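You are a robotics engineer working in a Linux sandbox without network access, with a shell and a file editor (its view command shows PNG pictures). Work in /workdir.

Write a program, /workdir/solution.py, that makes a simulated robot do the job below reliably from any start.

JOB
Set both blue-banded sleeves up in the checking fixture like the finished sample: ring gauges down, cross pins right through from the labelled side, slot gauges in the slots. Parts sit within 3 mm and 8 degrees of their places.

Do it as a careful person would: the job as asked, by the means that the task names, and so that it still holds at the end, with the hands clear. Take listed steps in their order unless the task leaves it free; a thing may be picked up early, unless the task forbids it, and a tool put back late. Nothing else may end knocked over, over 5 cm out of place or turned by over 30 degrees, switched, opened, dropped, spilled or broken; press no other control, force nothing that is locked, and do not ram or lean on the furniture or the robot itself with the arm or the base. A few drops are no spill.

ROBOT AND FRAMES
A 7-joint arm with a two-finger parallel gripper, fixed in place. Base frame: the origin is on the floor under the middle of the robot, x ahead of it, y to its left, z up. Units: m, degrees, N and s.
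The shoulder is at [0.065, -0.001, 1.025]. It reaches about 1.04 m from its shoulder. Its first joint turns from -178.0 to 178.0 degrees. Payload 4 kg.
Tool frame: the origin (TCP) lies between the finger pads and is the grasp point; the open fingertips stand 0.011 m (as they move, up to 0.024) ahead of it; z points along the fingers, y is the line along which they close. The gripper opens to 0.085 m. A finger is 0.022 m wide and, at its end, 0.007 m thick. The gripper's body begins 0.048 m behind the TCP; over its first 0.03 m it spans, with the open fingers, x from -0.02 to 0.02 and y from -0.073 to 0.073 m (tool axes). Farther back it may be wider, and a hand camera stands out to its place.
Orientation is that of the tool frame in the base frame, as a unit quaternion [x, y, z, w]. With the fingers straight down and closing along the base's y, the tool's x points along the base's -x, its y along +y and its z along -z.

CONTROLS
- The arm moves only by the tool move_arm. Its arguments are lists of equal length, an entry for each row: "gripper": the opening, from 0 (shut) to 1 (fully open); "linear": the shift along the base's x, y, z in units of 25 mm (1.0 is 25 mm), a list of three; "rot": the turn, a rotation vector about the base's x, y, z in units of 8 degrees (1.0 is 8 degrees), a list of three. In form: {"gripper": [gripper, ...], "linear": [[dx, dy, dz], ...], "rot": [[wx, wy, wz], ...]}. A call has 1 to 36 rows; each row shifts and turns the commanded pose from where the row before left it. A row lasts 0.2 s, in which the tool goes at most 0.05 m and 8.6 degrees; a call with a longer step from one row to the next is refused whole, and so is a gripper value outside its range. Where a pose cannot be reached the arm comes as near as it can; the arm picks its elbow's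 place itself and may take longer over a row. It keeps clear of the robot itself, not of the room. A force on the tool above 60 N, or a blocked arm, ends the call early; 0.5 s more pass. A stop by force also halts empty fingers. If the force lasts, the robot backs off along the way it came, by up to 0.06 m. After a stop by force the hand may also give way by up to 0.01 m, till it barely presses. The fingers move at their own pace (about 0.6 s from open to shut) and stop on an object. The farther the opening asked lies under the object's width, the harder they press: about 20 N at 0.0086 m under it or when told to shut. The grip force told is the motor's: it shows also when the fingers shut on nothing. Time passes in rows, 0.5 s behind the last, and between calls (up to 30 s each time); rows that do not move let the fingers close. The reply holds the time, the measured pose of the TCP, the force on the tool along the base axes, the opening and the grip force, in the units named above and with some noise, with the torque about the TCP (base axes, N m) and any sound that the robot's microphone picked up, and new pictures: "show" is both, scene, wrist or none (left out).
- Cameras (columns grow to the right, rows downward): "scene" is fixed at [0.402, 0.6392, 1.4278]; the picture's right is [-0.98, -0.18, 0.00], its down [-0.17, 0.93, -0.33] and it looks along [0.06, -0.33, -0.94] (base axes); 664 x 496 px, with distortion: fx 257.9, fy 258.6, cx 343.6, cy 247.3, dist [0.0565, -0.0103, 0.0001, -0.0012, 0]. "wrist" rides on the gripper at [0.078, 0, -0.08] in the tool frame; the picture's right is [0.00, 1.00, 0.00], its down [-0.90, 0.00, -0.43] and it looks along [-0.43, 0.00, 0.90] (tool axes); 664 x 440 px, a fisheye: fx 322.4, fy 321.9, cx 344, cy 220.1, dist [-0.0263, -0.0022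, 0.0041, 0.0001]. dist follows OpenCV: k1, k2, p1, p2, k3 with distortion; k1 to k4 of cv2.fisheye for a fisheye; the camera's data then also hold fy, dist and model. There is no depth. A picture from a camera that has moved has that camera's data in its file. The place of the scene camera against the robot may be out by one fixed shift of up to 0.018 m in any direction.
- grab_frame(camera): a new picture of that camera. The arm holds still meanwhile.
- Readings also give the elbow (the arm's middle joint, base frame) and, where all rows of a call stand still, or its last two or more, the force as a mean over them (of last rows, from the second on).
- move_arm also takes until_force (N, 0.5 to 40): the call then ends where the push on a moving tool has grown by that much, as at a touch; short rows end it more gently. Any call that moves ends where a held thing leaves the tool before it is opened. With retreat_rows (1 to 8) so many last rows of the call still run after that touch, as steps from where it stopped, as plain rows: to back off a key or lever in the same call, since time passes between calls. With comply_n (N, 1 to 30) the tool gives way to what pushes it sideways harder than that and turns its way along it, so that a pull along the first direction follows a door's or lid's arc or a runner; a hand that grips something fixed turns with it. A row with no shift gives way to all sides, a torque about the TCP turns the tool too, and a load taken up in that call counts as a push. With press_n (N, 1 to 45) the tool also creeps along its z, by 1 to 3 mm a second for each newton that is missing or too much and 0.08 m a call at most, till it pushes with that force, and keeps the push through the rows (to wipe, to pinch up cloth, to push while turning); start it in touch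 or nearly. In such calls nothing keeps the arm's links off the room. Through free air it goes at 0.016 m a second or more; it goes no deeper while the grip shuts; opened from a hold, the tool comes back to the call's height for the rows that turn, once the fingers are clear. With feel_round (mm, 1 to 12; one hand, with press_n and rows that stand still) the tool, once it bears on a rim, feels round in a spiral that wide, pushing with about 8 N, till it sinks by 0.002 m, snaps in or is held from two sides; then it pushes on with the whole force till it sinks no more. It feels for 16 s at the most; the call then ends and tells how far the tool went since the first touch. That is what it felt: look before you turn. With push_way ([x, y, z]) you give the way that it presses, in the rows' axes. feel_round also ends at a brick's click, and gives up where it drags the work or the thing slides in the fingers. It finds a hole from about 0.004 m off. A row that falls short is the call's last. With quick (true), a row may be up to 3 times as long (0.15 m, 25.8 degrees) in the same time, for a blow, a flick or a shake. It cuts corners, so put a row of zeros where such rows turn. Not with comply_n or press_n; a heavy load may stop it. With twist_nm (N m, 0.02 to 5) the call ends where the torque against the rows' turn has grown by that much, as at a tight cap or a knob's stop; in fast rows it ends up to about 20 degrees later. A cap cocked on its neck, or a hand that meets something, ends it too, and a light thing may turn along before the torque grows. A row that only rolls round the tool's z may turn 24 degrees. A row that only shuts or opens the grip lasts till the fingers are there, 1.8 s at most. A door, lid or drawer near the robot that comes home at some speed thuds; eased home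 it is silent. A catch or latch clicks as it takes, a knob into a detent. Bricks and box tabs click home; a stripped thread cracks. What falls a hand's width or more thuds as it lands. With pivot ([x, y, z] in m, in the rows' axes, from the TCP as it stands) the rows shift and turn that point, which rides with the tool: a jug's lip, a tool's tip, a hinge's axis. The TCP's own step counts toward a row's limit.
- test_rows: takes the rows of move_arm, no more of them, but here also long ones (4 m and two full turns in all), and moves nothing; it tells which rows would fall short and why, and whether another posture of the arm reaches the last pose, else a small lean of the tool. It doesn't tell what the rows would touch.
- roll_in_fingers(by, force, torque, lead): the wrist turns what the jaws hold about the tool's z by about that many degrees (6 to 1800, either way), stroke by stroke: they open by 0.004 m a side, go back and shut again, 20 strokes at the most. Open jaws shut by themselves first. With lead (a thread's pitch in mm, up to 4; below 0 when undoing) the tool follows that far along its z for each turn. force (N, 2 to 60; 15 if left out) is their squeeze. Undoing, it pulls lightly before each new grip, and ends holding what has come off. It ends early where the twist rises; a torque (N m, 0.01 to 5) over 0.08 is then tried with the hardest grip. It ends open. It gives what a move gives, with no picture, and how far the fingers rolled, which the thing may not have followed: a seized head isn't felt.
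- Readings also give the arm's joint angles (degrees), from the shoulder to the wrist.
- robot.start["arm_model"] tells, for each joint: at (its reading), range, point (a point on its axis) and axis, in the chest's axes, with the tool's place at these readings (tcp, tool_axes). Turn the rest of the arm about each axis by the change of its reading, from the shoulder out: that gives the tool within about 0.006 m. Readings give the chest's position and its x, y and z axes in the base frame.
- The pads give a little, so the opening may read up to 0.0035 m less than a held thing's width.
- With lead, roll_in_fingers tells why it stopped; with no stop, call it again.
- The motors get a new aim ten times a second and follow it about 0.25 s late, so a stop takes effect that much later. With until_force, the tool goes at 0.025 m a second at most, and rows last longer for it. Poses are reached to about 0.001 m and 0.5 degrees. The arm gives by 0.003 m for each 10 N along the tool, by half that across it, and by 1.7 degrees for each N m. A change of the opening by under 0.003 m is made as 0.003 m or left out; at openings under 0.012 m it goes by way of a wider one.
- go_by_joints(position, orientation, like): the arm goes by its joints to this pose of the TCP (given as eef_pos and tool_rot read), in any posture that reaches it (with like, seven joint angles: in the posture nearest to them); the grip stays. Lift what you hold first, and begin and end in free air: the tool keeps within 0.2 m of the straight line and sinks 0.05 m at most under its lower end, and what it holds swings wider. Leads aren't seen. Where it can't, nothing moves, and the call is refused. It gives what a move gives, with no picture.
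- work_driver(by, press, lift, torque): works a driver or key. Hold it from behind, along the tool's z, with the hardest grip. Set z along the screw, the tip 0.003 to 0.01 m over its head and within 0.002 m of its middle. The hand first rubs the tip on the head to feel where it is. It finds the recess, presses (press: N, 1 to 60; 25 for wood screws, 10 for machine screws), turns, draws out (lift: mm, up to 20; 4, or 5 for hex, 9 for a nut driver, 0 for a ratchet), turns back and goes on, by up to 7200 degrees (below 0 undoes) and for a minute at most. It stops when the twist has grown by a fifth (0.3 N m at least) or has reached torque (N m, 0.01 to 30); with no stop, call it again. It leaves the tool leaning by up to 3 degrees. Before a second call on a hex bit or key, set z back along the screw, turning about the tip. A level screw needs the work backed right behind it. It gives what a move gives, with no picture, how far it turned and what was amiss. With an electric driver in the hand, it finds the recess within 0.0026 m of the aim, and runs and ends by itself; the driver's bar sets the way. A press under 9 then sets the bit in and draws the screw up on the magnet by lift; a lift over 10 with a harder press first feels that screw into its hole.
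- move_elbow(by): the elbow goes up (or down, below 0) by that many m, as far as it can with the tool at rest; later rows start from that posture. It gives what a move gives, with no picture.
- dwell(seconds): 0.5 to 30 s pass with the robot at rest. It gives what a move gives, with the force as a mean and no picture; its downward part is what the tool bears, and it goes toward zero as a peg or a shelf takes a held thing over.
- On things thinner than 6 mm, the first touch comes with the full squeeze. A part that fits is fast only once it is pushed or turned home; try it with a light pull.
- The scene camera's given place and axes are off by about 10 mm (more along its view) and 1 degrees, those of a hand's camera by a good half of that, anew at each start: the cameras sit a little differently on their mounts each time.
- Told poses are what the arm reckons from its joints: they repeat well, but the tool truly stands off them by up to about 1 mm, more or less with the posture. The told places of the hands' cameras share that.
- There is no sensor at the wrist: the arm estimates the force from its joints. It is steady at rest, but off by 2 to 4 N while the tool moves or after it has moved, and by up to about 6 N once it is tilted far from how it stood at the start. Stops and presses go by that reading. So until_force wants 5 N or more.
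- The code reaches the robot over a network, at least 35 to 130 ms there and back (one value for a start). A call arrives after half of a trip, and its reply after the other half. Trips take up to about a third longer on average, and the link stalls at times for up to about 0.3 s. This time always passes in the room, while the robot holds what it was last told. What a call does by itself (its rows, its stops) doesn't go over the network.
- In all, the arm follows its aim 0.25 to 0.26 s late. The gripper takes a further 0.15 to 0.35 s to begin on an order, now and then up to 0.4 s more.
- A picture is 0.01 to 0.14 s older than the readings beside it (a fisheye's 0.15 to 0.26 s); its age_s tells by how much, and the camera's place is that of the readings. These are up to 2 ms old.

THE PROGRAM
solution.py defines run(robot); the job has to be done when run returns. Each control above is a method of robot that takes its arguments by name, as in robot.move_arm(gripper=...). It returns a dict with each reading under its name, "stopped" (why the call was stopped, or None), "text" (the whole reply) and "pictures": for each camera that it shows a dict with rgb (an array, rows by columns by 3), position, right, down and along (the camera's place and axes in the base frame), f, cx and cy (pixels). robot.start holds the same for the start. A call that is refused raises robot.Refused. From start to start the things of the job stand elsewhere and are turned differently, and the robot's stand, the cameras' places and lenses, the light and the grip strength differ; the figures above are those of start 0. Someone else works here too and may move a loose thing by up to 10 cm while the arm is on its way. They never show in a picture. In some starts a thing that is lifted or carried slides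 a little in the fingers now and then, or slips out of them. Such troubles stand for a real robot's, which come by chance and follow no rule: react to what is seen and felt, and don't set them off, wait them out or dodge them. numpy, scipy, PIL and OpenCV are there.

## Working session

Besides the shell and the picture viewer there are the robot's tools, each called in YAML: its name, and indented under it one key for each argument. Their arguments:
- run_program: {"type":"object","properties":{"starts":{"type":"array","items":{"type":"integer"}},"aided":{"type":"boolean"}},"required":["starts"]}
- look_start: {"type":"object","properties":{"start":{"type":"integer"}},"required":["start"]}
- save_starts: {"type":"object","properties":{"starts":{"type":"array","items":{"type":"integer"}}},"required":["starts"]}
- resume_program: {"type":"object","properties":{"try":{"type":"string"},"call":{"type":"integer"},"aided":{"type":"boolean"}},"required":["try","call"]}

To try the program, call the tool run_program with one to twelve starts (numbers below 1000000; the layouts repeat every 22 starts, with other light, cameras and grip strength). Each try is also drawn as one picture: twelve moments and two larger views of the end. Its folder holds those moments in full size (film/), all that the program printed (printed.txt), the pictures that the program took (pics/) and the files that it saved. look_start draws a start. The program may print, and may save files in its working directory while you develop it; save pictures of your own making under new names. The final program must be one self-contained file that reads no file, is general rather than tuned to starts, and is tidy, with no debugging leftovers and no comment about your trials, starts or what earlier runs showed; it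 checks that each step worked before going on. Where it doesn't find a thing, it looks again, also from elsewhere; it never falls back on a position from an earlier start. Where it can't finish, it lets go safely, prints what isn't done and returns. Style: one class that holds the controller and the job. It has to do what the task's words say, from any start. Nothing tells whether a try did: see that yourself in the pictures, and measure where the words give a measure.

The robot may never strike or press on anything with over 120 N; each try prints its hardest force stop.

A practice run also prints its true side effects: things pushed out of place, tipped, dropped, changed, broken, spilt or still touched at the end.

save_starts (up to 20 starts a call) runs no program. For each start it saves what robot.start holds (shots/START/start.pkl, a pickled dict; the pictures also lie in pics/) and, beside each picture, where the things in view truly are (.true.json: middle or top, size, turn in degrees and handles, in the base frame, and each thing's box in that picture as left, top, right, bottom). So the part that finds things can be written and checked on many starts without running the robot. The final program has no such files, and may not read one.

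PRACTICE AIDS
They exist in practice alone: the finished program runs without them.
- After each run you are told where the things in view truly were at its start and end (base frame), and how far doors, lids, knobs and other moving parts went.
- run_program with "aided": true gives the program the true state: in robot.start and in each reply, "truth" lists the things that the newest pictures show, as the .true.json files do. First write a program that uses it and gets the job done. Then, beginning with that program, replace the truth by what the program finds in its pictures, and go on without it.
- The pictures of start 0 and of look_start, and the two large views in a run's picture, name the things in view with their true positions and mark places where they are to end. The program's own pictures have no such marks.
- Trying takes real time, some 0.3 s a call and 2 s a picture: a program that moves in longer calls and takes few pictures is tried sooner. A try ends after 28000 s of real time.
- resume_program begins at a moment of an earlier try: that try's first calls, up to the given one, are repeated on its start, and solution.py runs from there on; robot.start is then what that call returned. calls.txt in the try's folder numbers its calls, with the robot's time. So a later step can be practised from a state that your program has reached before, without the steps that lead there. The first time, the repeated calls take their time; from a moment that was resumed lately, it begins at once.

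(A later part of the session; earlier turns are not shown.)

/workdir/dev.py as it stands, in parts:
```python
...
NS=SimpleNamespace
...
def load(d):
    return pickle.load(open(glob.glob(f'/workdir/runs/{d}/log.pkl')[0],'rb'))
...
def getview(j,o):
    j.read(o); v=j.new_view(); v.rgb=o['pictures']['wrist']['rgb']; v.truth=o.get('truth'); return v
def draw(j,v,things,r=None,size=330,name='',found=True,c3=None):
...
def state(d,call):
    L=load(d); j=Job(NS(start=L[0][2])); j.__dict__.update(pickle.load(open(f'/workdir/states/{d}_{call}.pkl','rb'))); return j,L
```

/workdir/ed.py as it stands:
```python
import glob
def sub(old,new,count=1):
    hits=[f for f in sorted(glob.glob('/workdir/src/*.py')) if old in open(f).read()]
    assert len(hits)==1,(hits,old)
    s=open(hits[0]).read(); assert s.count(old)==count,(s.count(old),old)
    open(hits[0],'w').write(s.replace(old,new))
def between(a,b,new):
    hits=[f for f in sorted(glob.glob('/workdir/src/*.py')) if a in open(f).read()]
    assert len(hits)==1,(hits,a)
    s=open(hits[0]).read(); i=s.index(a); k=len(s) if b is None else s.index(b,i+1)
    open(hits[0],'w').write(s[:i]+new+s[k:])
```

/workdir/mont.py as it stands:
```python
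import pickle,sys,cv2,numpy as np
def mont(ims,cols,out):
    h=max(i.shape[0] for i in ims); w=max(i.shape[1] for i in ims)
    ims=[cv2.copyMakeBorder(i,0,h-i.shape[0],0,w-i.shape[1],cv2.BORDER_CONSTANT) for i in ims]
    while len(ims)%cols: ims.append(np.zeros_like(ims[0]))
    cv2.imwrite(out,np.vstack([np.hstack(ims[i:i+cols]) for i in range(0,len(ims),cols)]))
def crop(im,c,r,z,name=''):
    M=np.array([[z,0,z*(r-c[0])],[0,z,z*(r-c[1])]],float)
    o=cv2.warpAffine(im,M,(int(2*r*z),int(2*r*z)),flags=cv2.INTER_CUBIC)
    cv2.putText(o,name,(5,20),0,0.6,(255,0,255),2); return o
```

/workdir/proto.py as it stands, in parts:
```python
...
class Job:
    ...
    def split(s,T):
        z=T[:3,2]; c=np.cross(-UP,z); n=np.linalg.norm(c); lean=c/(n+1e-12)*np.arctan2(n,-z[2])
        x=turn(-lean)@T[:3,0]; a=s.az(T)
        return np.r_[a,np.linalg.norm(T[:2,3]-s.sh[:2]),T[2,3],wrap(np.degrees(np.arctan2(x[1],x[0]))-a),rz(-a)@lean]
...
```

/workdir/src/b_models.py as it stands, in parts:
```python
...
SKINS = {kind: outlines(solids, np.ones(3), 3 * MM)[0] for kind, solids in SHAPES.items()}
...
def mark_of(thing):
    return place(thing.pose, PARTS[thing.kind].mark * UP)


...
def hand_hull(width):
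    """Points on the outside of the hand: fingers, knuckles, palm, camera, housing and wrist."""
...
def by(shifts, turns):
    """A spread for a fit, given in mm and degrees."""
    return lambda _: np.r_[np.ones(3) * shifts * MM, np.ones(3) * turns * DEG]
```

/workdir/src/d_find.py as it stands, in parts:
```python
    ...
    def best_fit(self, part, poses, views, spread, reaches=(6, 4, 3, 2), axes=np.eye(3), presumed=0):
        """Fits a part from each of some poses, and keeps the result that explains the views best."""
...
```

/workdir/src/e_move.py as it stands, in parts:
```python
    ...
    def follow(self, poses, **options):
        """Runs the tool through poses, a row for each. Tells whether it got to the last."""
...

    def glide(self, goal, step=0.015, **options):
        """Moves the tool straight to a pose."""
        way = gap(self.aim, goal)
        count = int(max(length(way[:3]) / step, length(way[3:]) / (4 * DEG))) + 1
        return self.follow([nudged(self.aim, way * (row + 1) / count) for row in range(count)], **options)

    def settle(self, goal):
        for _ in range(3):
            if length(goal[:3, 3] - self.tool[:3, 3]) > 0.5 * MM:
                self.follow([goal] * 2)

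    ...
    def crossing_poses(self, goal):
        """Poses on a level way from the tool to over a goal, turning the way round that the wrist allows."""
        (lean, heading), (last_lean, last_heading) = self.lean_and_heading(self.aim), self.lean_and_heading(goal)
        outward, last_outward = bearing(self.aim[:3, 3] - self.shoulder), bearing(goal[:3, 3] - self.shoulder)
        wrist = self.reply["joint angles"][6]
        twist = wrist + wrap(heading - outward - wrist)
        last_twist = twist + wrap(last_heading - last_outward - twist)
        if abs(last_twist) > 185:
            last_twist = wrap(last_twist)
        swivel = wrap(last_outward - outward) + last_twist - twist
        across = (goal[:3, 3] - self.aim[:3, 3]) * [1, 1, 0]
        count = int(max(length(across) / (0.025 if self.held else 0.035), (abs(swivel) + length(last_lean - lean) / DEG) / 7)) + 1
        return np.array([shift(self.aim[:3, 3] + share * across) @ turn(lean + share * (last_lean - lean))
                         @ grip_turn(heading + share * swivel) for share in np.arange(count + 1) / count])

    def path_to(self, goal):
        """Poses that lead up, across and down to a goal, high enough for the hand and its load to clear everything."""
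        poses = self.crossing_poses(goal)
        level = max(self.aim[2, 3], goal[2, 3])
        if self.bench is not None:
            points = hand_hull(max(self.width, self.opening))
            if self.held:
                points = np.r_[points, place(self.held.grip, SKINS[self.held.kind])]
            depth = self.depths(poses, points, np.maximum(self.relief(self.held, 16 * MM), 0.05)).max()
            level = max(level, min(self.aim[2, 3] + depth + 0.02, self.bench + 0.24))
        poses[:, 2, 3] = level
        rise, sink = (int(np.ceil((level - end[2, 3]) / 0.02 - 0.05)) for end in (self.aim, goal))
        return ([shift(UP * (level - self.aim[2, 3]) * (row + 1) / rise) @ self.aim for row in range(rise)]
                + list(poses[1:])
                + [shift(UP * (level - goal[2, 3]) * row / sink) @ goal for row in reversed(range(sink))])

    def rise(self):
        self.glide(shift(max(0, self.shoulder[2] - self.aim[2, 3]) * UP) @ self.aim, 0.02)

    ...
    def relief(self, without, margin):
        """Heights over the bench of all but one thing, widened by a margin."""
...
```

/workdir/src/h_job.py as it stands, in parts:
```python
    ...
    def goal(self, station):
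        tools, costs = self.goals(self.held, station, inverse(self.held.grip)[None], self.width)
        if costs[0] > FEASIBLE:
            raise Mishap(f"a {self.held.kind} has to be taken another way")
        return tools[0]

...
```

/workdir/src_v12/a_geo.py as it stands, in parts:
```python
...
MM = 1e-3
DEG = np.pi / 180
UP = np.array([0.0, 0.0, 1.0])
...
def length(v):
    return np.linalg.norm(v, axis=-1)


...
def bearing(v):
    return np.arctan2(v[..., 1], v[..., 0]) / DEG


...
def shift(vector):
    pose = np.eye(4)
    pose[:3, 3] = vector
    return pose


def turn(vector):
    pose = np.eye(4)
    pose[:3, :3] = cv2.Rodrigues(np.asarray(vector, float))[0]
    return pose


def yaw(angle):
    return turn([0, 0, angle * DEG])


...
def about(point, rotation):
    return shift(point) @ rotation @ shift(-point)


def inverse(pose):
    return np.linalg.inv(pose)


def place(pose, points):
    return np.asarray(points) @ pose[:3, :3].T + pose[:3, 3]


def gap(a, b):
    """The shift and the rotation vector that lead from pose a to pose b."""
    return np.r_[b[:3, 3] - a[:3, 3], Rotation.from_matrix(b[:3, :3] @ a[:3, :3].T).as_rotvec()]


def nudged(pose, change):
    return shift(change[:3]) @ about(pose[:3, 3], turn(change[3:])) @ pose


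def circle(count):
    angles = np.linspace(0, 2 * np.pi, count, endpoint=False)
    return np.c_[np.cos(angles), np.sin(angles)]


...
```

run_program:
  starts: [6,7,10,14,15,17]

```text
start 6: the program ran to its end; ended at 43 s after 14 calls; force stops 0; side effects: none; picture: runs/015_start6/film.png
truly, at the start (base frame, m): ring gauge middle [0.489, 0.372, 0.744], turned -65.0 degrees; blue-banded sleeve middle [0.422, 0.492, 0.764], turned -32.0 degrees; cross pin middle [0.461, 0.218, 0.743], turned -87.0 degrees; slot gauge middle [0.368, 0.348, 0.75], turned 167.0 degrees; ring gauge middle [0.727, 0.262, 0.744], turned 87.0 degrees; blue-banded sleeve middle [0.876, 0.033, 0.764], turned 0.0 degrees; cross pin middle [0.596, 0.113, 0.743], turned 87.0 degrees; slot gauge middle [0.702, 0.07, 0.75], turned -9.0 degrees; checking fixture middle [0.587, 0.262, 0.768], turned -45.0 degrees
truly, at the end (base frame, m): ring gauge middle [0.489, 0.372, 0.744], turned -65.0 degrees; blue-banded sleeve middle [0.422, 0.492, 0.764], turned -32.0 degrees; cross pin middle [0.461, 0.218, 0.743], turned -87.0 degrees; slot gauge middle [0.368, 0.348, 0.75], turned 167.0 degrees; ring gauge middle [0.727, 0.262, 0.744], turned 87.0 degrees; blue-banded sleeve middle [0.876, 0.033, 0.764], turned 0.0 degrees; cross pin middle [0.596, 0.113, 0.743], turned 87.0 degrees; slot gauge middle [0.702, 0.07, 0.75], turned -9.0 degrees; checking fixture middle [0.587, 0.262, 0.768], turned -45.0 degrees; pulse button middle [0.858, 0.352, 0.81], slid to -0.0 (shut 0.0, open 0.004); bore plug middle [0.834, 0.248, 0.753], turned -135.0 degrees; bore plug middle [0.845, 0.209, 0.753], turned -135.0 degrees; demagnetiser power switch middle [0.911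, 0.405, 0.816], turned to 0.0 degrees (shut 0.0, open 60.0)
truly, parts that move: pulse button slides from 0 (shut) to 4 (open) mm: -0 at the start, -0 to -0 on the way, -0 at the end; demagnetiser power switch turns from 0 (shut) to 60 (open) degrees: 0 at the start, 0 to 0 on the way, 0 at the end; vice jaw slides from 0 (shut) to 36 (open) mm: 0 at the start, 0 to 0 on the way, 0 at the end
Traceback (most recent call last):
  File "solution.py", line 1307, in run
    try: _run(r)
         ~~~~^^^
  File "solution.py", line 1287, in run
    j.get_bearings()
    ~~~~~~~~~~~~~~^^
  File "solution.py", line 901, in get_bearings
    views = self.calibrate()
  File "solution.py", line 882, in calibrate
    view, before = self.look_at(fixture.pose, (x, y, 0.245), heading), fixture.pose
                   ~~~~~~~~~~~~^^^^^^^^^^^^^^^^^^^^^^^^^^^^^^^^^^^^^^
  File "solution.py", line 824, in look_at
    self.travel(tools.reshape(-1, 4, 4)[costs.argmin()])
    ~~~~~~~~~~~^^^^^^^^^^^^^^^^^^^^^^^^^^^^^^^^^^^^^^^^^
  File "solution.py", line 732, in travel
    raise Mishap("the arm was stopped on its way")
<run_path>.Mishap: the arm was stopped on its way

start 7: the program ran to its end; ended at 59 s after 22 calls; force stops 0; side effects: none; picture: runs/015_start7/film.png
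truly, at the start (base frame, m): ring gauge middle [0.643, 0.441, 0.744], turned -12.0 degrees; blue-banded sleeve middle [0.338, 0.418, 0.764], turned -153.0 degrees; cross pin middle [0.407, 0.271, 0.743], turned -32.0 degrees; slot gauge middle [0.429, 0.384, 0.75], turned -178.0 degrees; ring gauge middle [0.715, 0.257, 0.744], turned 133.0 degrees; blue-banded sleeve middle [0.819, 0.047, 0.764], turned -107.0 degrees; cross pin middle [0.577, 0.108, 0.743], turned 147.0 degrees; slot gauge middle [0.711, 0.145, 0.75], turned -167.0 degrees; glued sample middle [0.333, 0.531, 0.784], turned -45.0 degrees
truly, at the end (base frame, m): ring gauge middle [0.643, 0.441, 0.744], turned -12.0 degrees; blue-banded sleeve middle [0.338, 0.418, 0.764], turned -153.0 degrees; cross pin middle [0.407, 0.271, 0.743], turned -32.0 degrees; slot gauge middle [0.429, 0.384, 0.75], turned -178.0 degrees; ring gauge middle [0.715, 0.257, 0.744], turned 133.0 degrees; blue-banded sleeve middle [0.819, 0.047, 0.764], turned -107.0 degrees; cross pin middle [0.577, 0.108, 0.743], turned 147.0 degrees; slot gauge middle [0.711, 0.145, 0.75], turned -167.0 degrees; bore plug middle [0.845, 0.209, 0.753], turned -135.0 degrees; bore plug middle [0.834, 0.247, 0.753], turned -135.0 degrees; setting master middle [1.025, 0.049, 0.765], turned -135.0 degrees; checking fixture middle [0.587, 0.262, 0.768], turned -45.0 degrees; pulse button middle [0.858, 0.351, 0.81], slid to -0.0 (shut 0.0, open 0.004); comparator head middle [1.07, 0.292, 0.922], slid to 0.0003 (shut 0.0, open 0.042)
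truly, parts that move: vice jaw slides from 0 (shut) to 36 (open) mm: 0 at the start, 0 to 0 on the way, 0 at the end; vice crank turns from 0 (shut) to 3240 (open) degrees: 0 at the start, 0 to 0 on the way, 0 at the end; pulse button slides from 0 (shut) to 4 (open) mm: -0 at the start, -0 to -0 on the way, -0 at the end; demagnetiser power switch turns from 0 (shut) to 60 (open) degrees: 0 at the start, 0 to 0 on the way, 0 at the end; comparator head slides from 0 (shut) to 42 (open) mm: 0.3 at the start, 0.3 to 0.3 on the way, 0.3 at the end
[1, 2, 2, 2, 2] 0.83

start 10: the program ran to its end; ended at 60 s after 22 calls; force stops 0; side effects: none; picture: runs/015_start10/film.png
truly, at the start (base frame, m): ring gauge middle [0.556, 0.447, 0.744], turned 0.0 degrees; blue-banded sleeve middle [0.398, 0.688, 0.764], turned 134.0 degrees; cross pin middle [0.305, 0.524, 0.743], turned 130.0 degrees; slot gauge middle [0.436, 0.612, 0.75], turned 125.0 degrees; ring gauge middle [0.49, 0.338, 0.744], turned -133.0 degrees; blue-banded sleeve middle [0.312, 0.237, 0.764], turned -138.0 degrees; cross pin middle [0.264, 0.356, 0.743], turned 106.0 degrees; slot gauge middle [0.402, 0.133, 0.75], turned 178.0 degrees; setting master middle [0.56, -0.04, 0.765], turned 180.0 degrees; comparator head middle [0.763, 0.1, 0.922], slid to 0.0003 (shut 0.0, open 0.042); bore plug middle [0.545, 0.2, 0.753], turned 180.0 degrees; bore plug middle [0.565, 0.235, 0.753], turned 180.0 degrees; comparator power button middle [0.742, -0.006, 0.79], slid to -0.0 (shut 0.0, open 0.004); comparator zero button middle [0.742, -0.062, 0.79], slid to -0.0 (shut 0.0, open 0.004); pulse button middle [0.655, 0.292, 0.81], slid to -0.0 (shut 0.0, open 0.004); demagnetiser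 power switch middle [0.73, 0.292, 0.816], turned to 0.0 degrees (shut 0.0, open 60.0)
truly, at the end (base frame, m): ring gauge middle [0.556, 0.447, 0.744], turned 0.0 degrees; blue-banded sleeve middle [0.398, 0.688, 0.764], turned 134.0 degrees; cross pin middle [0.305, 0.524, 0.743], turned 130.0 degrees; slot gauge middle [0.436, 0.612, 0.75], turned 125.0 degrees; ring gauge middle [0.49, 0.338, 0.744], turned -133.0 degrees; blue-banded sleeve middle [0.312, 0.237, 0.764], turned -138.0 degrees; cross pin middle [0.264, 0.356, 0.743], turned 106.0 degrees; slot gauge middle [0.402, 0.133, 0.75], turned 178.0 degrees; bore plug middle [0.545, 0.2, 0.753], turned 180.0 degrees; bore plug middle [0.565, 0.235, 0.753], turned 180.0 degrees; setting master middle [0.56, -0.04, 0.765], turned 180.0 degrees; checking fixture middle [0.4, 0.42, 0.768], turned -90.0 degrees; pulse button middle [0.655, 0.292, 0.81], slid to -0.0 (shut 0.0, open 0.004); comparator head middle [0.763, 0.1, 0.922], slid to 0.0003 (shut 0.0, open 0.042)
truly, parts that move: comparator head slides from 0 (shut) to 42 (open) mm: 0.3 at the start, 0.3 to 0.3 on the way, 0.3 at the end; comparator power button slides from 0 (shut) to 4 (open) mm: -0 at the start, -0 to -0 on the way, -0 at the end; comparator zero button slides from 0 (shut) to 4 (open) mm: -0 at the start, -0 to -0 on the way, -0 at the end; pulse button slides from 0 (shut) to 4 (open) mm: -0 at the start, -0 to -0 on the way, -0 at the end; demagnetiser power switch turns from 0 (shut) to 60 (open) degrees: 0 at the start, 0 to 0 on the way, 0 at the end; vice jaw slides from 0 (shut) to 36 (open) mm: 0 at the start, 0 to 0 on the way, 0 at the end; vice crank turns from 0 (shut) to 3240 (open) degrees: 0 at the start,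 0 to 0 on the way, 0 at the end
[1, 2, 2, 2, 2] 0.85

start 14: the program ran to its end; ended at 59 s after 22 calls; force stops 0; side effects: none; picture: runs/015_start14/film.png
truly, at the start (base frame, m): ring gauge middle [0.695, 0.273, 0.744], turned -165.0 degrees; blue-banded sleeve middle [0.295, 0.322, 0.764], turned -45.0 degrees; cross pin middle [0.44, 0.124, 0.743], turned -24.0 degrees; slot gauge middle [0.288, 0.221, 0.75], turned 40.0 degrees; ring gauge middle [0.711, 0.091, 0.744], turned -76.0 degrees; blue-banded sleeve middle [0.633, 0.021, 0.764], turned 51.0 degrees; cross pin middle [0.681, -0.036, 0.743], turned -44.0 degrees; slot gauge middle [0.741, -0.062, 0.75], turned 93.0 degrees; checking fixture middle [0.552, 0.156, 0.768], turned -45.0 degrees; glued sample middle [0.297, 0.425, 0.784], turned -45.0 degrees; pulse button middle [0.822, 0.246, 0.81], slid to -0.0 (shut 0.0, open 0.004); bore plug middle [0.799, 0.142, 0.753], turned -135.0 degrees; bore plug middle [0.81, 0.103, 0.753], turned -135.0 degrees; vice jaw middle [0.472, 0.574, 0.784], slid to 0.0 (shut 0.0, open 0.036)
truly, at the end (base frame, m): ring gauge middle [0.695, 0.273, 0.744], turned -165.0 degrees; blue-banded sleeve middle [0.295, 0.322, 0.764], turned -45.0 degrees; cross pin middle [0.44, 0.124, 0.743], turned -24.0 degrees; slot gauge middle [0.288, 0.221, 0.75], turned 40.0 degrees; ring gauge middle [0.711, 0.091, 0.744], turned -76.0 degrees; blue-banded sleeve middle [0.633, 0.021, 0.764], turned 51.0 degrees; cross pin middle [0.681, -0.036, 0.743], turned -44.0 degrees; slot gauge middle [0.741, -0.062, 0.75], turned 93.0 degrees; bore plug middle [0.81, 0.103, 0.753], turned -135.0 degrees; bore plug middle [0.799, 0.142,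 0.753], turned -135.0 degrees; setting master middle [0.99, -0.056, 0.765], turned -135.0 degrees; checking fixture middle [0.552, 0.156, 0.768], turned -45.0 degrees; pulse button middle [0.822, 0.246, 0.81], slid to -0.0 (shut 0.0, open 0.004); comparator head middle [1.035, 0.186, 0.922], slid to 0.0003 (shut 0.0, open 0.042)
truly, parts that move: pulse button slides from 0 (shut) to 4 (open) mm: -0 at the start, -0 to -0 on the way, -0 at the end; vice jaw slides from 0 (shut) to 36 (open) mm: 0 at the start, 0 to 0 on the way, 0 at the end; demagnetiser power switch turns from 0 (shut) to 60 (open) degrees: 0 at the start, 0 to 0 on the way, 0 at the end; vice crank turns from 0 (shut) to 3240 (open) degrees: 0 at the start, 0 to 0 on the way, 0 at the end; comparator head slides from 0 (shut) to 42 (open) mm: 0.3 at the start, 0.3 to 0.3 on the way, 0.3 at the end
[1, 2, 2, 2, 2] 0.84

start 15: the program ran to its end; ended at 63 s after 24 calls; force stops 0; side effects: none; picture: runs/015_start15/film.png
truly, at the start (base frame, m): ring gauge middle [0.127, 0.689, 0.744], turned -176.0 degrees; blue-banded sleeve middle [-0.006, 0.427, 0.764], turned -18.0 degrees; cross pin middle [0.118, 0.517, 0.743], turned 79.0 degrees; slot gauge middle [0.015, 0.357, 0.75], turned 36.0 degrees; ring gauge middle [0.47, 0.497, 0.744], turned -29.0 degrees; blue-banded sleeve middle [0.497, 0.413, 0.764], turned -99.0 degrees; cross pin middle [0.439, 0.401, 0.743], turned 166.0 degrees; slot gauge middle [0.561, 0.398, 0.75], turned 117.0 degrees; glued sample middle [-0.09, 0.511, 0.784], turned 0.0 degrees
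truly, at the end (base frame, m): ring gauge middle [0.127, 0.689, 0.744], turned -176.0 degrees; blue-banded sleeve middle [-0.006, 0.427, 0.764], turned -18.0 degrees; cross pin middle [0.118, 0.517, 0.743], turned 79.0 degrees; slot gauge middle [0.015, 0.357, 0.75], turned 36.0 degrees; ring gauge middle [0.47, 0.497, 0.744], turned -29.0 degrees; blue-banded sleeve middle [0.497, 0.413, 0.764], turned -99.0 degrees; cross pin middle [0.439, 0.401, 0.743], turned 166.0 degrees; slot gauge middle [0.561, 0.398, 0.75], turned 117.0 degrees; bore plug middle [0.5, 0.645, 0.753], turned -90.0 degrees; bore plug middle [0.465, 0.665, 0.753], turned -90.0 degrees; setting master middle [0.74, 0.66, 0.765], turned -90.0 degrees; checking fixture middle [0.28, 0.5, 0.768], turned 0.0 degrees; pulse button middle [0.408, 0.755, 0.81], slid to -0.0 (shut 0.0, open 0.004); comparator head middle [0.6, 0.863, 0.922], slid to 0.0003 (shut 0.0, open 0.042)
truly, parts that move: pulse button slides from 0 (shut) to 4 (open) mm: -0 at the start, -0 to -0 on the way, -0 at the end; demagnetiser power switch turns from 0 (shut) to 60 (open) degrees: 0 at the start, 0 to 0 on the way, 0 at the end; vice jaw slides from 0 (shut) to 36 (open) mm: 0 at the start, 0 to 0 on the way, 0 at the end; vice crank turns from 0 (shut) to 3240 (open) degrees: 0 at the start, 0 to 0 on the way, 0 at the end; comparator head slides from 0 (shut) to 42 (open) mm: 0.3 at the start, 0.3 to 0.3 on the way, 0.3 at the end
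[1, 2, 2, 2, 2] 0.84

start 17: the program ran to its end; ended at 56 s after 22 calls; force stops 0; side effects: none; picture: runs/015_start17/film.png
truly, at the start (base frame, m): ring gauge middle [0.583, 0.397, 0.744], turned -83.0 degrees; blue-banded sleeve middle [0.563, 0.502, 0.764], turned -111.0 degrees; cross pin middle [0.522, 0.18, 0.743], turned -64.0 degrees; slot gauge middle [0.501, 0.367, 0.75], turned 148.0 degrees; ring gauge middle [0.723, 0.144, 0.744], turned 28.0 degrees; blue-banded sleeve middle [0.805, 0.173, 0.764], turned 141.0 degrees; cross pin middle [0.563, 0.089, 0.743], turned 39.0 degrees; slot gauge middle [0.696, 0.039, 0.75], turned -123.0 degrees
truly, at the end (base frame, m): ring gauge middle [0.583, 0.397, 0.744], turned -83.0 degrees; blue-banded sleeve middle [0.563, 0.502, 0.764], turned -111.0 degrees; cross pin middle [0.522, 0.18, 0.743], turned -64.0 degrees; slot gauge middle [0.501, 0.367, 0.75], turned 148.0 degrees; ring gauge middle [0.723, 0.144, 0.744], turned 28.0 degrees; blue-banded sleeve middle [0.805, 0.173, 0.764], turned 141.0 degrees; cross pin middle [0.563, 0.089, 0.743], turned 39.0 degrees; slot gauge middle [0.696, 0.039, 0.75], turned -123.0 degrees; bore plug middle [0.845, 0.209, 0.753], turned -135.0 degrees; bore plug middle [0.834, 0.248, 0.753], turned -135.0 degrees; setting master middle [1.025, 0.05, 0.765], turned -135.0 degrees; checking fixture middle [0.587, 0.262, 0.768], turned -45.0 degrees; pulse button middle [0.858, 0.352, 0.81], slid to -0.0 (shut 0.0, open 0.004); comparator head middle [1.07, 0.292, 0.922], slid to 0.0003 (shut 0.0, open 0.042)
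truly, parts that move: pulse button slides from 0 (shut) to 4 (open) mm: -0 at the start, -0 to -0 on the way, -0 at the end; demagnetiser power switch turns from 0 (shut) to 60 (open) degrees: 0 at the start, 0 to 0 on the way, 0 at the end; vice jaw slides from 0 (shut) to 36 (open) mm: 0 at the start, 0 to 0 on the way, 0 at the end; vice crank turns from 0 (shut) to 3240 (open) degrees: 0 at the start, 0 to 0 on the way, 0 at the end; comparator head slides from 0 (shut) to 42 (open) mm: 0.3 at the start, 0.3 to 0.3 on the way, 0.3 at the end
[1, 2, 2, 2, 2] 0.83
```

```bash
cd /workdir; cut -c1-150 runs/015_start6/dbg.txt | head -20; python - <<'E'
from dev import *
import glob
L=load('015_start6')
for i in range(8,15):
    o=L[i][2]; print(i,L[i][0],len(L[i][1].get('gripper',[])),o['eef_pos'],o['joint angles'],[l[-110:] for l in o['text'].split('\n') if 'reach' in l])
for d in sorted(glob.glob('runs/015*')):
    L=load(d[5:]); J=np.array([o['joint angles'] for _,_,o in L]); print(d[5:],'min',np.round(J.min(0)).astype(int),'max',np.round(J.max(0)).astype(int))
E
grep -h -E "look|label|unwind" runs/015_start1[04]/dbg.txt | cut -c1-100
```

```text
[2 8s] plate 1.7326269471381284
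[2 8s] fixture 0.7900561294104504 [591.66 266.75 735.02]
[2 8s] look 1.6 [0. 0.] [0 5]
[4 14s] cal [ 76.87  -2.06 -79.84] 734.6091400214075 0.8854388987956685
[4 14s] look 11.4 [0.   0.03] [30 25]
[6 21s] cal [ 76.88   0.84 -79.45] 734.3365096038603 0.8546205336629633
[6 21s] look 5.8 [0. 0.] [ 0 15]
[8 26s] cal [ 76.99   1.81 -80.85] 735.9236687078027 0.8405104731575344
[9 30s] unwind [-24.5, 42.4, -68.1, 75.8, 23.9, 84.8, 86.1]
[10 35s] look 1.0 [0. 0.] [ 0 -5]
[11 37s] stopped None [ -4.03  -4.62 147.31]
[12 38s] unwind [28.0, 59.5, -3.6, 7.4, 4.9, 117.6, 16.3]
[14 43s] stopped None [ -5.13  -1.92 147.41]
Traceback (most recent call last):
  File "solution.py", line 1307, in run
    try: _run(r)
         ~~~~^^^
  File "solution.py", line 1287, in run
    j.get_bearings()
    ~~~~~~~~~~~~~~^^
8 move_arm 2 [0.5038, 0.148, 0.8824] [-23.9, 51.2, -61.8, 90.1, 31.6, 65.4, 83.4] []
9 move_arm 8 [0.5042, 0.1476, 1.0251] [-24.5, 42.4, -68.1, 75.8, 23.9, 84.8, 86.1] []
10 go_by_joints 0 [0.5156, 0.1515, 1.0551] [17.8, 23.6, -0.6, 74.7, 0.3, 81.5, -0.2] []
11 move_arm 14 [0.615, 0.2915, 1.0544] [28.1, 59.5, -3.6, 7.3, 5.0, 117.7, 16.3] ['far as the arm can: row 6 (row 6: joint 6 at its end (1 is at the shoulder); short by 0.006 m and 1.0 degrees)']
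12 move_arm 1 [0.6151, 0.2914, 1.0542] [28.0, 59.5, -3.6, 7.4, 4.9, 117.6, 16.3] []
13 go_by_joints 0 [0.4852, 0.2228, 1.0549] [27.8, 23.7, 0.5, 74.7, -0.2, 81.7, 0.2] []
14 move_arm 13 [0.6139, 0.2942, 1.0545] [28.5, 58.9, -0.6, 8.6, 2.2, 116.9, 16.2] ['far as the arm can: row 5 (row 5: joint 6 at its end (1 is at the shoulder); short by 0.006 m and 1.0 degrees)']
015_start10 min [ -32    0  -64   43    3   43 -139] max [ 85  56  12 123  50  89 143]
015_start14 min [ -41    3  -38   64  -46   36 -105] max [ 69  44  28 122  24  75 141]
015_start15 min [  -9   13  -64   59   -2   32 -104] max [ 93  51  -2 118  39  80  90]
015_start17 min [ -30   17  -48   42  -11   33 -157] max [ 59  57  37 114  33  87  94]
015_start6 min [-38  20 -68   7   0  38 -72] max [ 29  60   0 109  32 118 156]
015_start7 min [ -2  18  -8  46 -44  34 -66] max [ 98  56  63 112   2  85 120]
[2 7s] look 2.5 [0. 0.] [0 5]
[4 16s] look 7.7 [0.   0.03] [ 0 35]
[6 22s] look 5.7 [0. 0.] [0 5]
[8 28s] look 1.4 [0. 0.] [ 0 -5]
[10 34s] look 8.1 [0.   0.03] [ 0 35]
[12 40s] label 0.19012666 0.012002949
[12 40s] look 5.4 [0. 0.] [30 25]
[14 48s] look 2.4 [0. 0.] [ 0 25]
[16 51s] look 2.4 [0. 0.] [ 0 25]
[18 54s] look 2.3 [0. 0.] [ 0 25]
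[20 57s] look 6.5 [0.04 0.  ] [0 5]
[2 7s] look 1.5 [0. 0.] [0 5]
[4 14s] look 10.0 [0.   0.03] [15 25]
[6 21s] look 6.3 [0. 0.] [ 0 15]
[8 27s] look 1.3 [0. 0.] [ 0 -5]
[10 33s] look 10.7 [0. 0.] [-45  25]
[12 39s] label 0.16548756 0.013538475
[12 39s] look 2.6 [0. 0.] [ 0 15]
[14 47s] look 2.6 [0. 0.] [ 0 15]
[16 50s] look 2.1 [0. 0.] [ 0 25]
[18 53s] look 2.2 [0. 0.] [ 0 25]
[20 56s] look 2.3 [0. 0.] [ 0 25]
```

```bash
cd /workdir; python - <<'E'
from ed import *
between('    def path_to(self, goal):','    def rise(self):','''    def path_to(self, goal):
        """Poses that lead up, across and down to a goal, high enough for the hand and its load to clear everything."""
        poses = self.crossing_poses(goal)
        if self.bench is not None:
            points = hand_hull(max(self.width, self.opening))
            if self.held:
                points = np.r_[points, place(self.held.grip, SKINS[self.held.kind])]
            depths = self.depths(poses, points, np.maximum(self.relief(self.held, 16 * MM), 0.05)).max(1)
            poses[:, 2, 3] = np.maximum(poses[:, 2, 3], min((poses[:, 2, 3] + depths).max() + 0.02, self.bench + 0.24))
        rise, sink = (np.arange(0.001, high[2, 3] - low[2, 3], 0.02) for high, low in ((poses[0], self.aim), (poses[-1], goal)))
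        return ([shift(-below * UP) @ poses[0] for below in rise[::-1]] + list(poses[1:])
                + [shift((above - 0.001) * UP) @ goal for above in sink[::-1]])

''')
sub('''        rise, sink = (np.arange(0.001, high[2, 3] - low[2, 3], 0.02) for high, low in ((poses[0], self.aim), (poses[-1], goal)))
        return ([shift(-below * UP) @ poses[0] for below in rise[::-1]] + list(poses[1:])
                + [shift((above - 0.001) * UP) @ goal for above in sink[::-1]])
''','''        return steps(self.aim, poses[0], 0.02) + list(poses[1:]) + steps(poses[-1], goal, 0.02)
''')
between('    def glide(self, goal','    def settle(self','''    def glide(self, goal, step=0.015, **options):
        return self.follow(steps(self.aim, goal, step) or [goal], **options)

''')
sub('''def circle(count):''','''def steps(start, goal, step):
    """Poses on the straight way to a goal, a step or a few degrees apart."""
    way = gap(start, goal)
    count = int(max(length(way[:3]) / step, length(way[3:]) / (4 * DEG)) + 0.99)
    return [nudged(start, way * (row + 1) / count) for row in range(count)]


def circle(count):''')
sub('''"""Poses on a level way from the tool to over a goal, turning the way round that the wrist allows."""''','''"""Poses on the straight way from the tool to a goal, turning the way round that the wrist allows."""''')
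sub('''        across = (goal[:3, 3] - self.aim[:3, 3]) * [1, 1, 0]
''','''        across = goal[:3, 3] - self.aim[:3, 3]
''')
E
cat > t27.py <<'E'
from dev import *
for call,i in ((272,273),(279,280),(137,138)):
    j,L=state('012_start13',call); part=j.held
    v=getview(j,L[i][2]); part.pose=j.tool@part.first_grip; p0=part.pose
    axes=yaw(bearing(j.tool[:3, 1]) - 90)[:3, :3]; ims=[]
    for a in range(-24,25,6):
        j.best_fit(part,[shift(-d*MM*UP)@about(mark_of(NS(kind=part.kind,pose=p0)),turn(j.tool[:3,1]*a*DEG))@p0 for d in (-3,0,3,6,9,12)],[v],by((1,1,2),(1,3,1)),(5,3,2),axes,presumed=.5)
        print(call,a,np.array([part.support,part.likeness]),gap(part.first_grip, inverse(j.tool) @ part.pose) / ([MM] * 3 + [DEG] * 3))
        ims.append(draw(j,v,[part],r=70,size=280,name=a))
    mont(ims,5,f'v/b{call}.png')
E
python t27.py
```

```text
272 -24 [0.74 0.91] [ -9.14   0.04  -1.55   0.27 -21.45   0.11]
272 -18 [0.7  0.89] [ -8.    -0.05  -2.46   0.31 -20.46   0.14]
272 -12 [0.59 0.83] [ -5.77  -0.19  -3.79  -0.06 -16.97  -0.03]
272 -6 [0.4 0.8] [-1.82 -0.55 -2.05 -0.14 -8.44 -0.04]
272 0 [0.37 0.79] [-0.59  0.25  2.06  0.03  1.03  0.  ]
272 6 [0.36 0.76] [2.36 0.21 1.06 0.08 5.   0.01]
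272 12 [0.38 0.75] [ 4.69  0.28  1.18  0.09 10.62  0.01]
272 18 [0.35 0.73] [ 6.79  0.04  1.07  0.06 16.65 -0.  ]
272 24 [0.34 0.72] [ 8.93 -0.36  0.22 -0.18 22.71  0.01]
279 -24 [0.75 0.92] [ -8.79   0.09  -2.33   0.17 -21.83   0.06]
279 -18 [0.68 0.88] [ -7.07  -0.07  -3.66   0.06 -20.69   0.04]
279 -12 [0.61 0.86] [ -5.65   0.08  -4.42   0.18 -17.3    0.04]
279 -6 [0.35 0.81] [-2.91  0.36  1.68  0.   -4.52 -0.  ]
279 0 [0.38 0.78] [-0.88 -0.02  2.21  0.12  0.96  0.01]
279 6 [0.36 0.76] [2.25 0.2  1.1  0.03 5.06 0.  ]
279 12 [0.38 0.75] [ 4.71  0.27  1.09  0.1  10.63  0.01]
279 18 [0.36 0.73] [ 6.25  0.14  2.14  0.16 17.5   0.  ]
279 24 [0.35 0.72] [ 8.84 -0.18  0.45 -0.1  22.74  0.  ]
137 -24 [0.22 0.26] [-13.9    0.41   0.53  -0.14 -23.59  -0.19]
137 -18 [0.24 0.37] [ -7.69   0.14  -1.23  -0.15 -16.8   -0.17]
137 -12 [0.32 0.42] [ -7.56   0.08  -0.28  -0.01 -12.62  -0.  ]
137 -6 [0.55 0.5 ] [-7.7  -0.1   4.12 -0.01 -5.83 -0.02]
137 0 [0.61 0.5 ] [ 0.9   0.03 -4.19 -0.12 -1.09 -0.1 ]
137 6 [0.65 0.5 ] [ 3.04 -0.09  0.4   0.31  5.6   0.22]
137 12 [0.36 0.42] [ 7.89  0.61 -0.88 -0.35 10.62 -0.24]
137 18 [0.16 0.36] [ 8.32  0.14  0.88 -0.1  16.13 -0.07]
137 24 [0.17 0.24] [ 8.94  0.54  4.85 -0.16 24.64 -0.09]
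```

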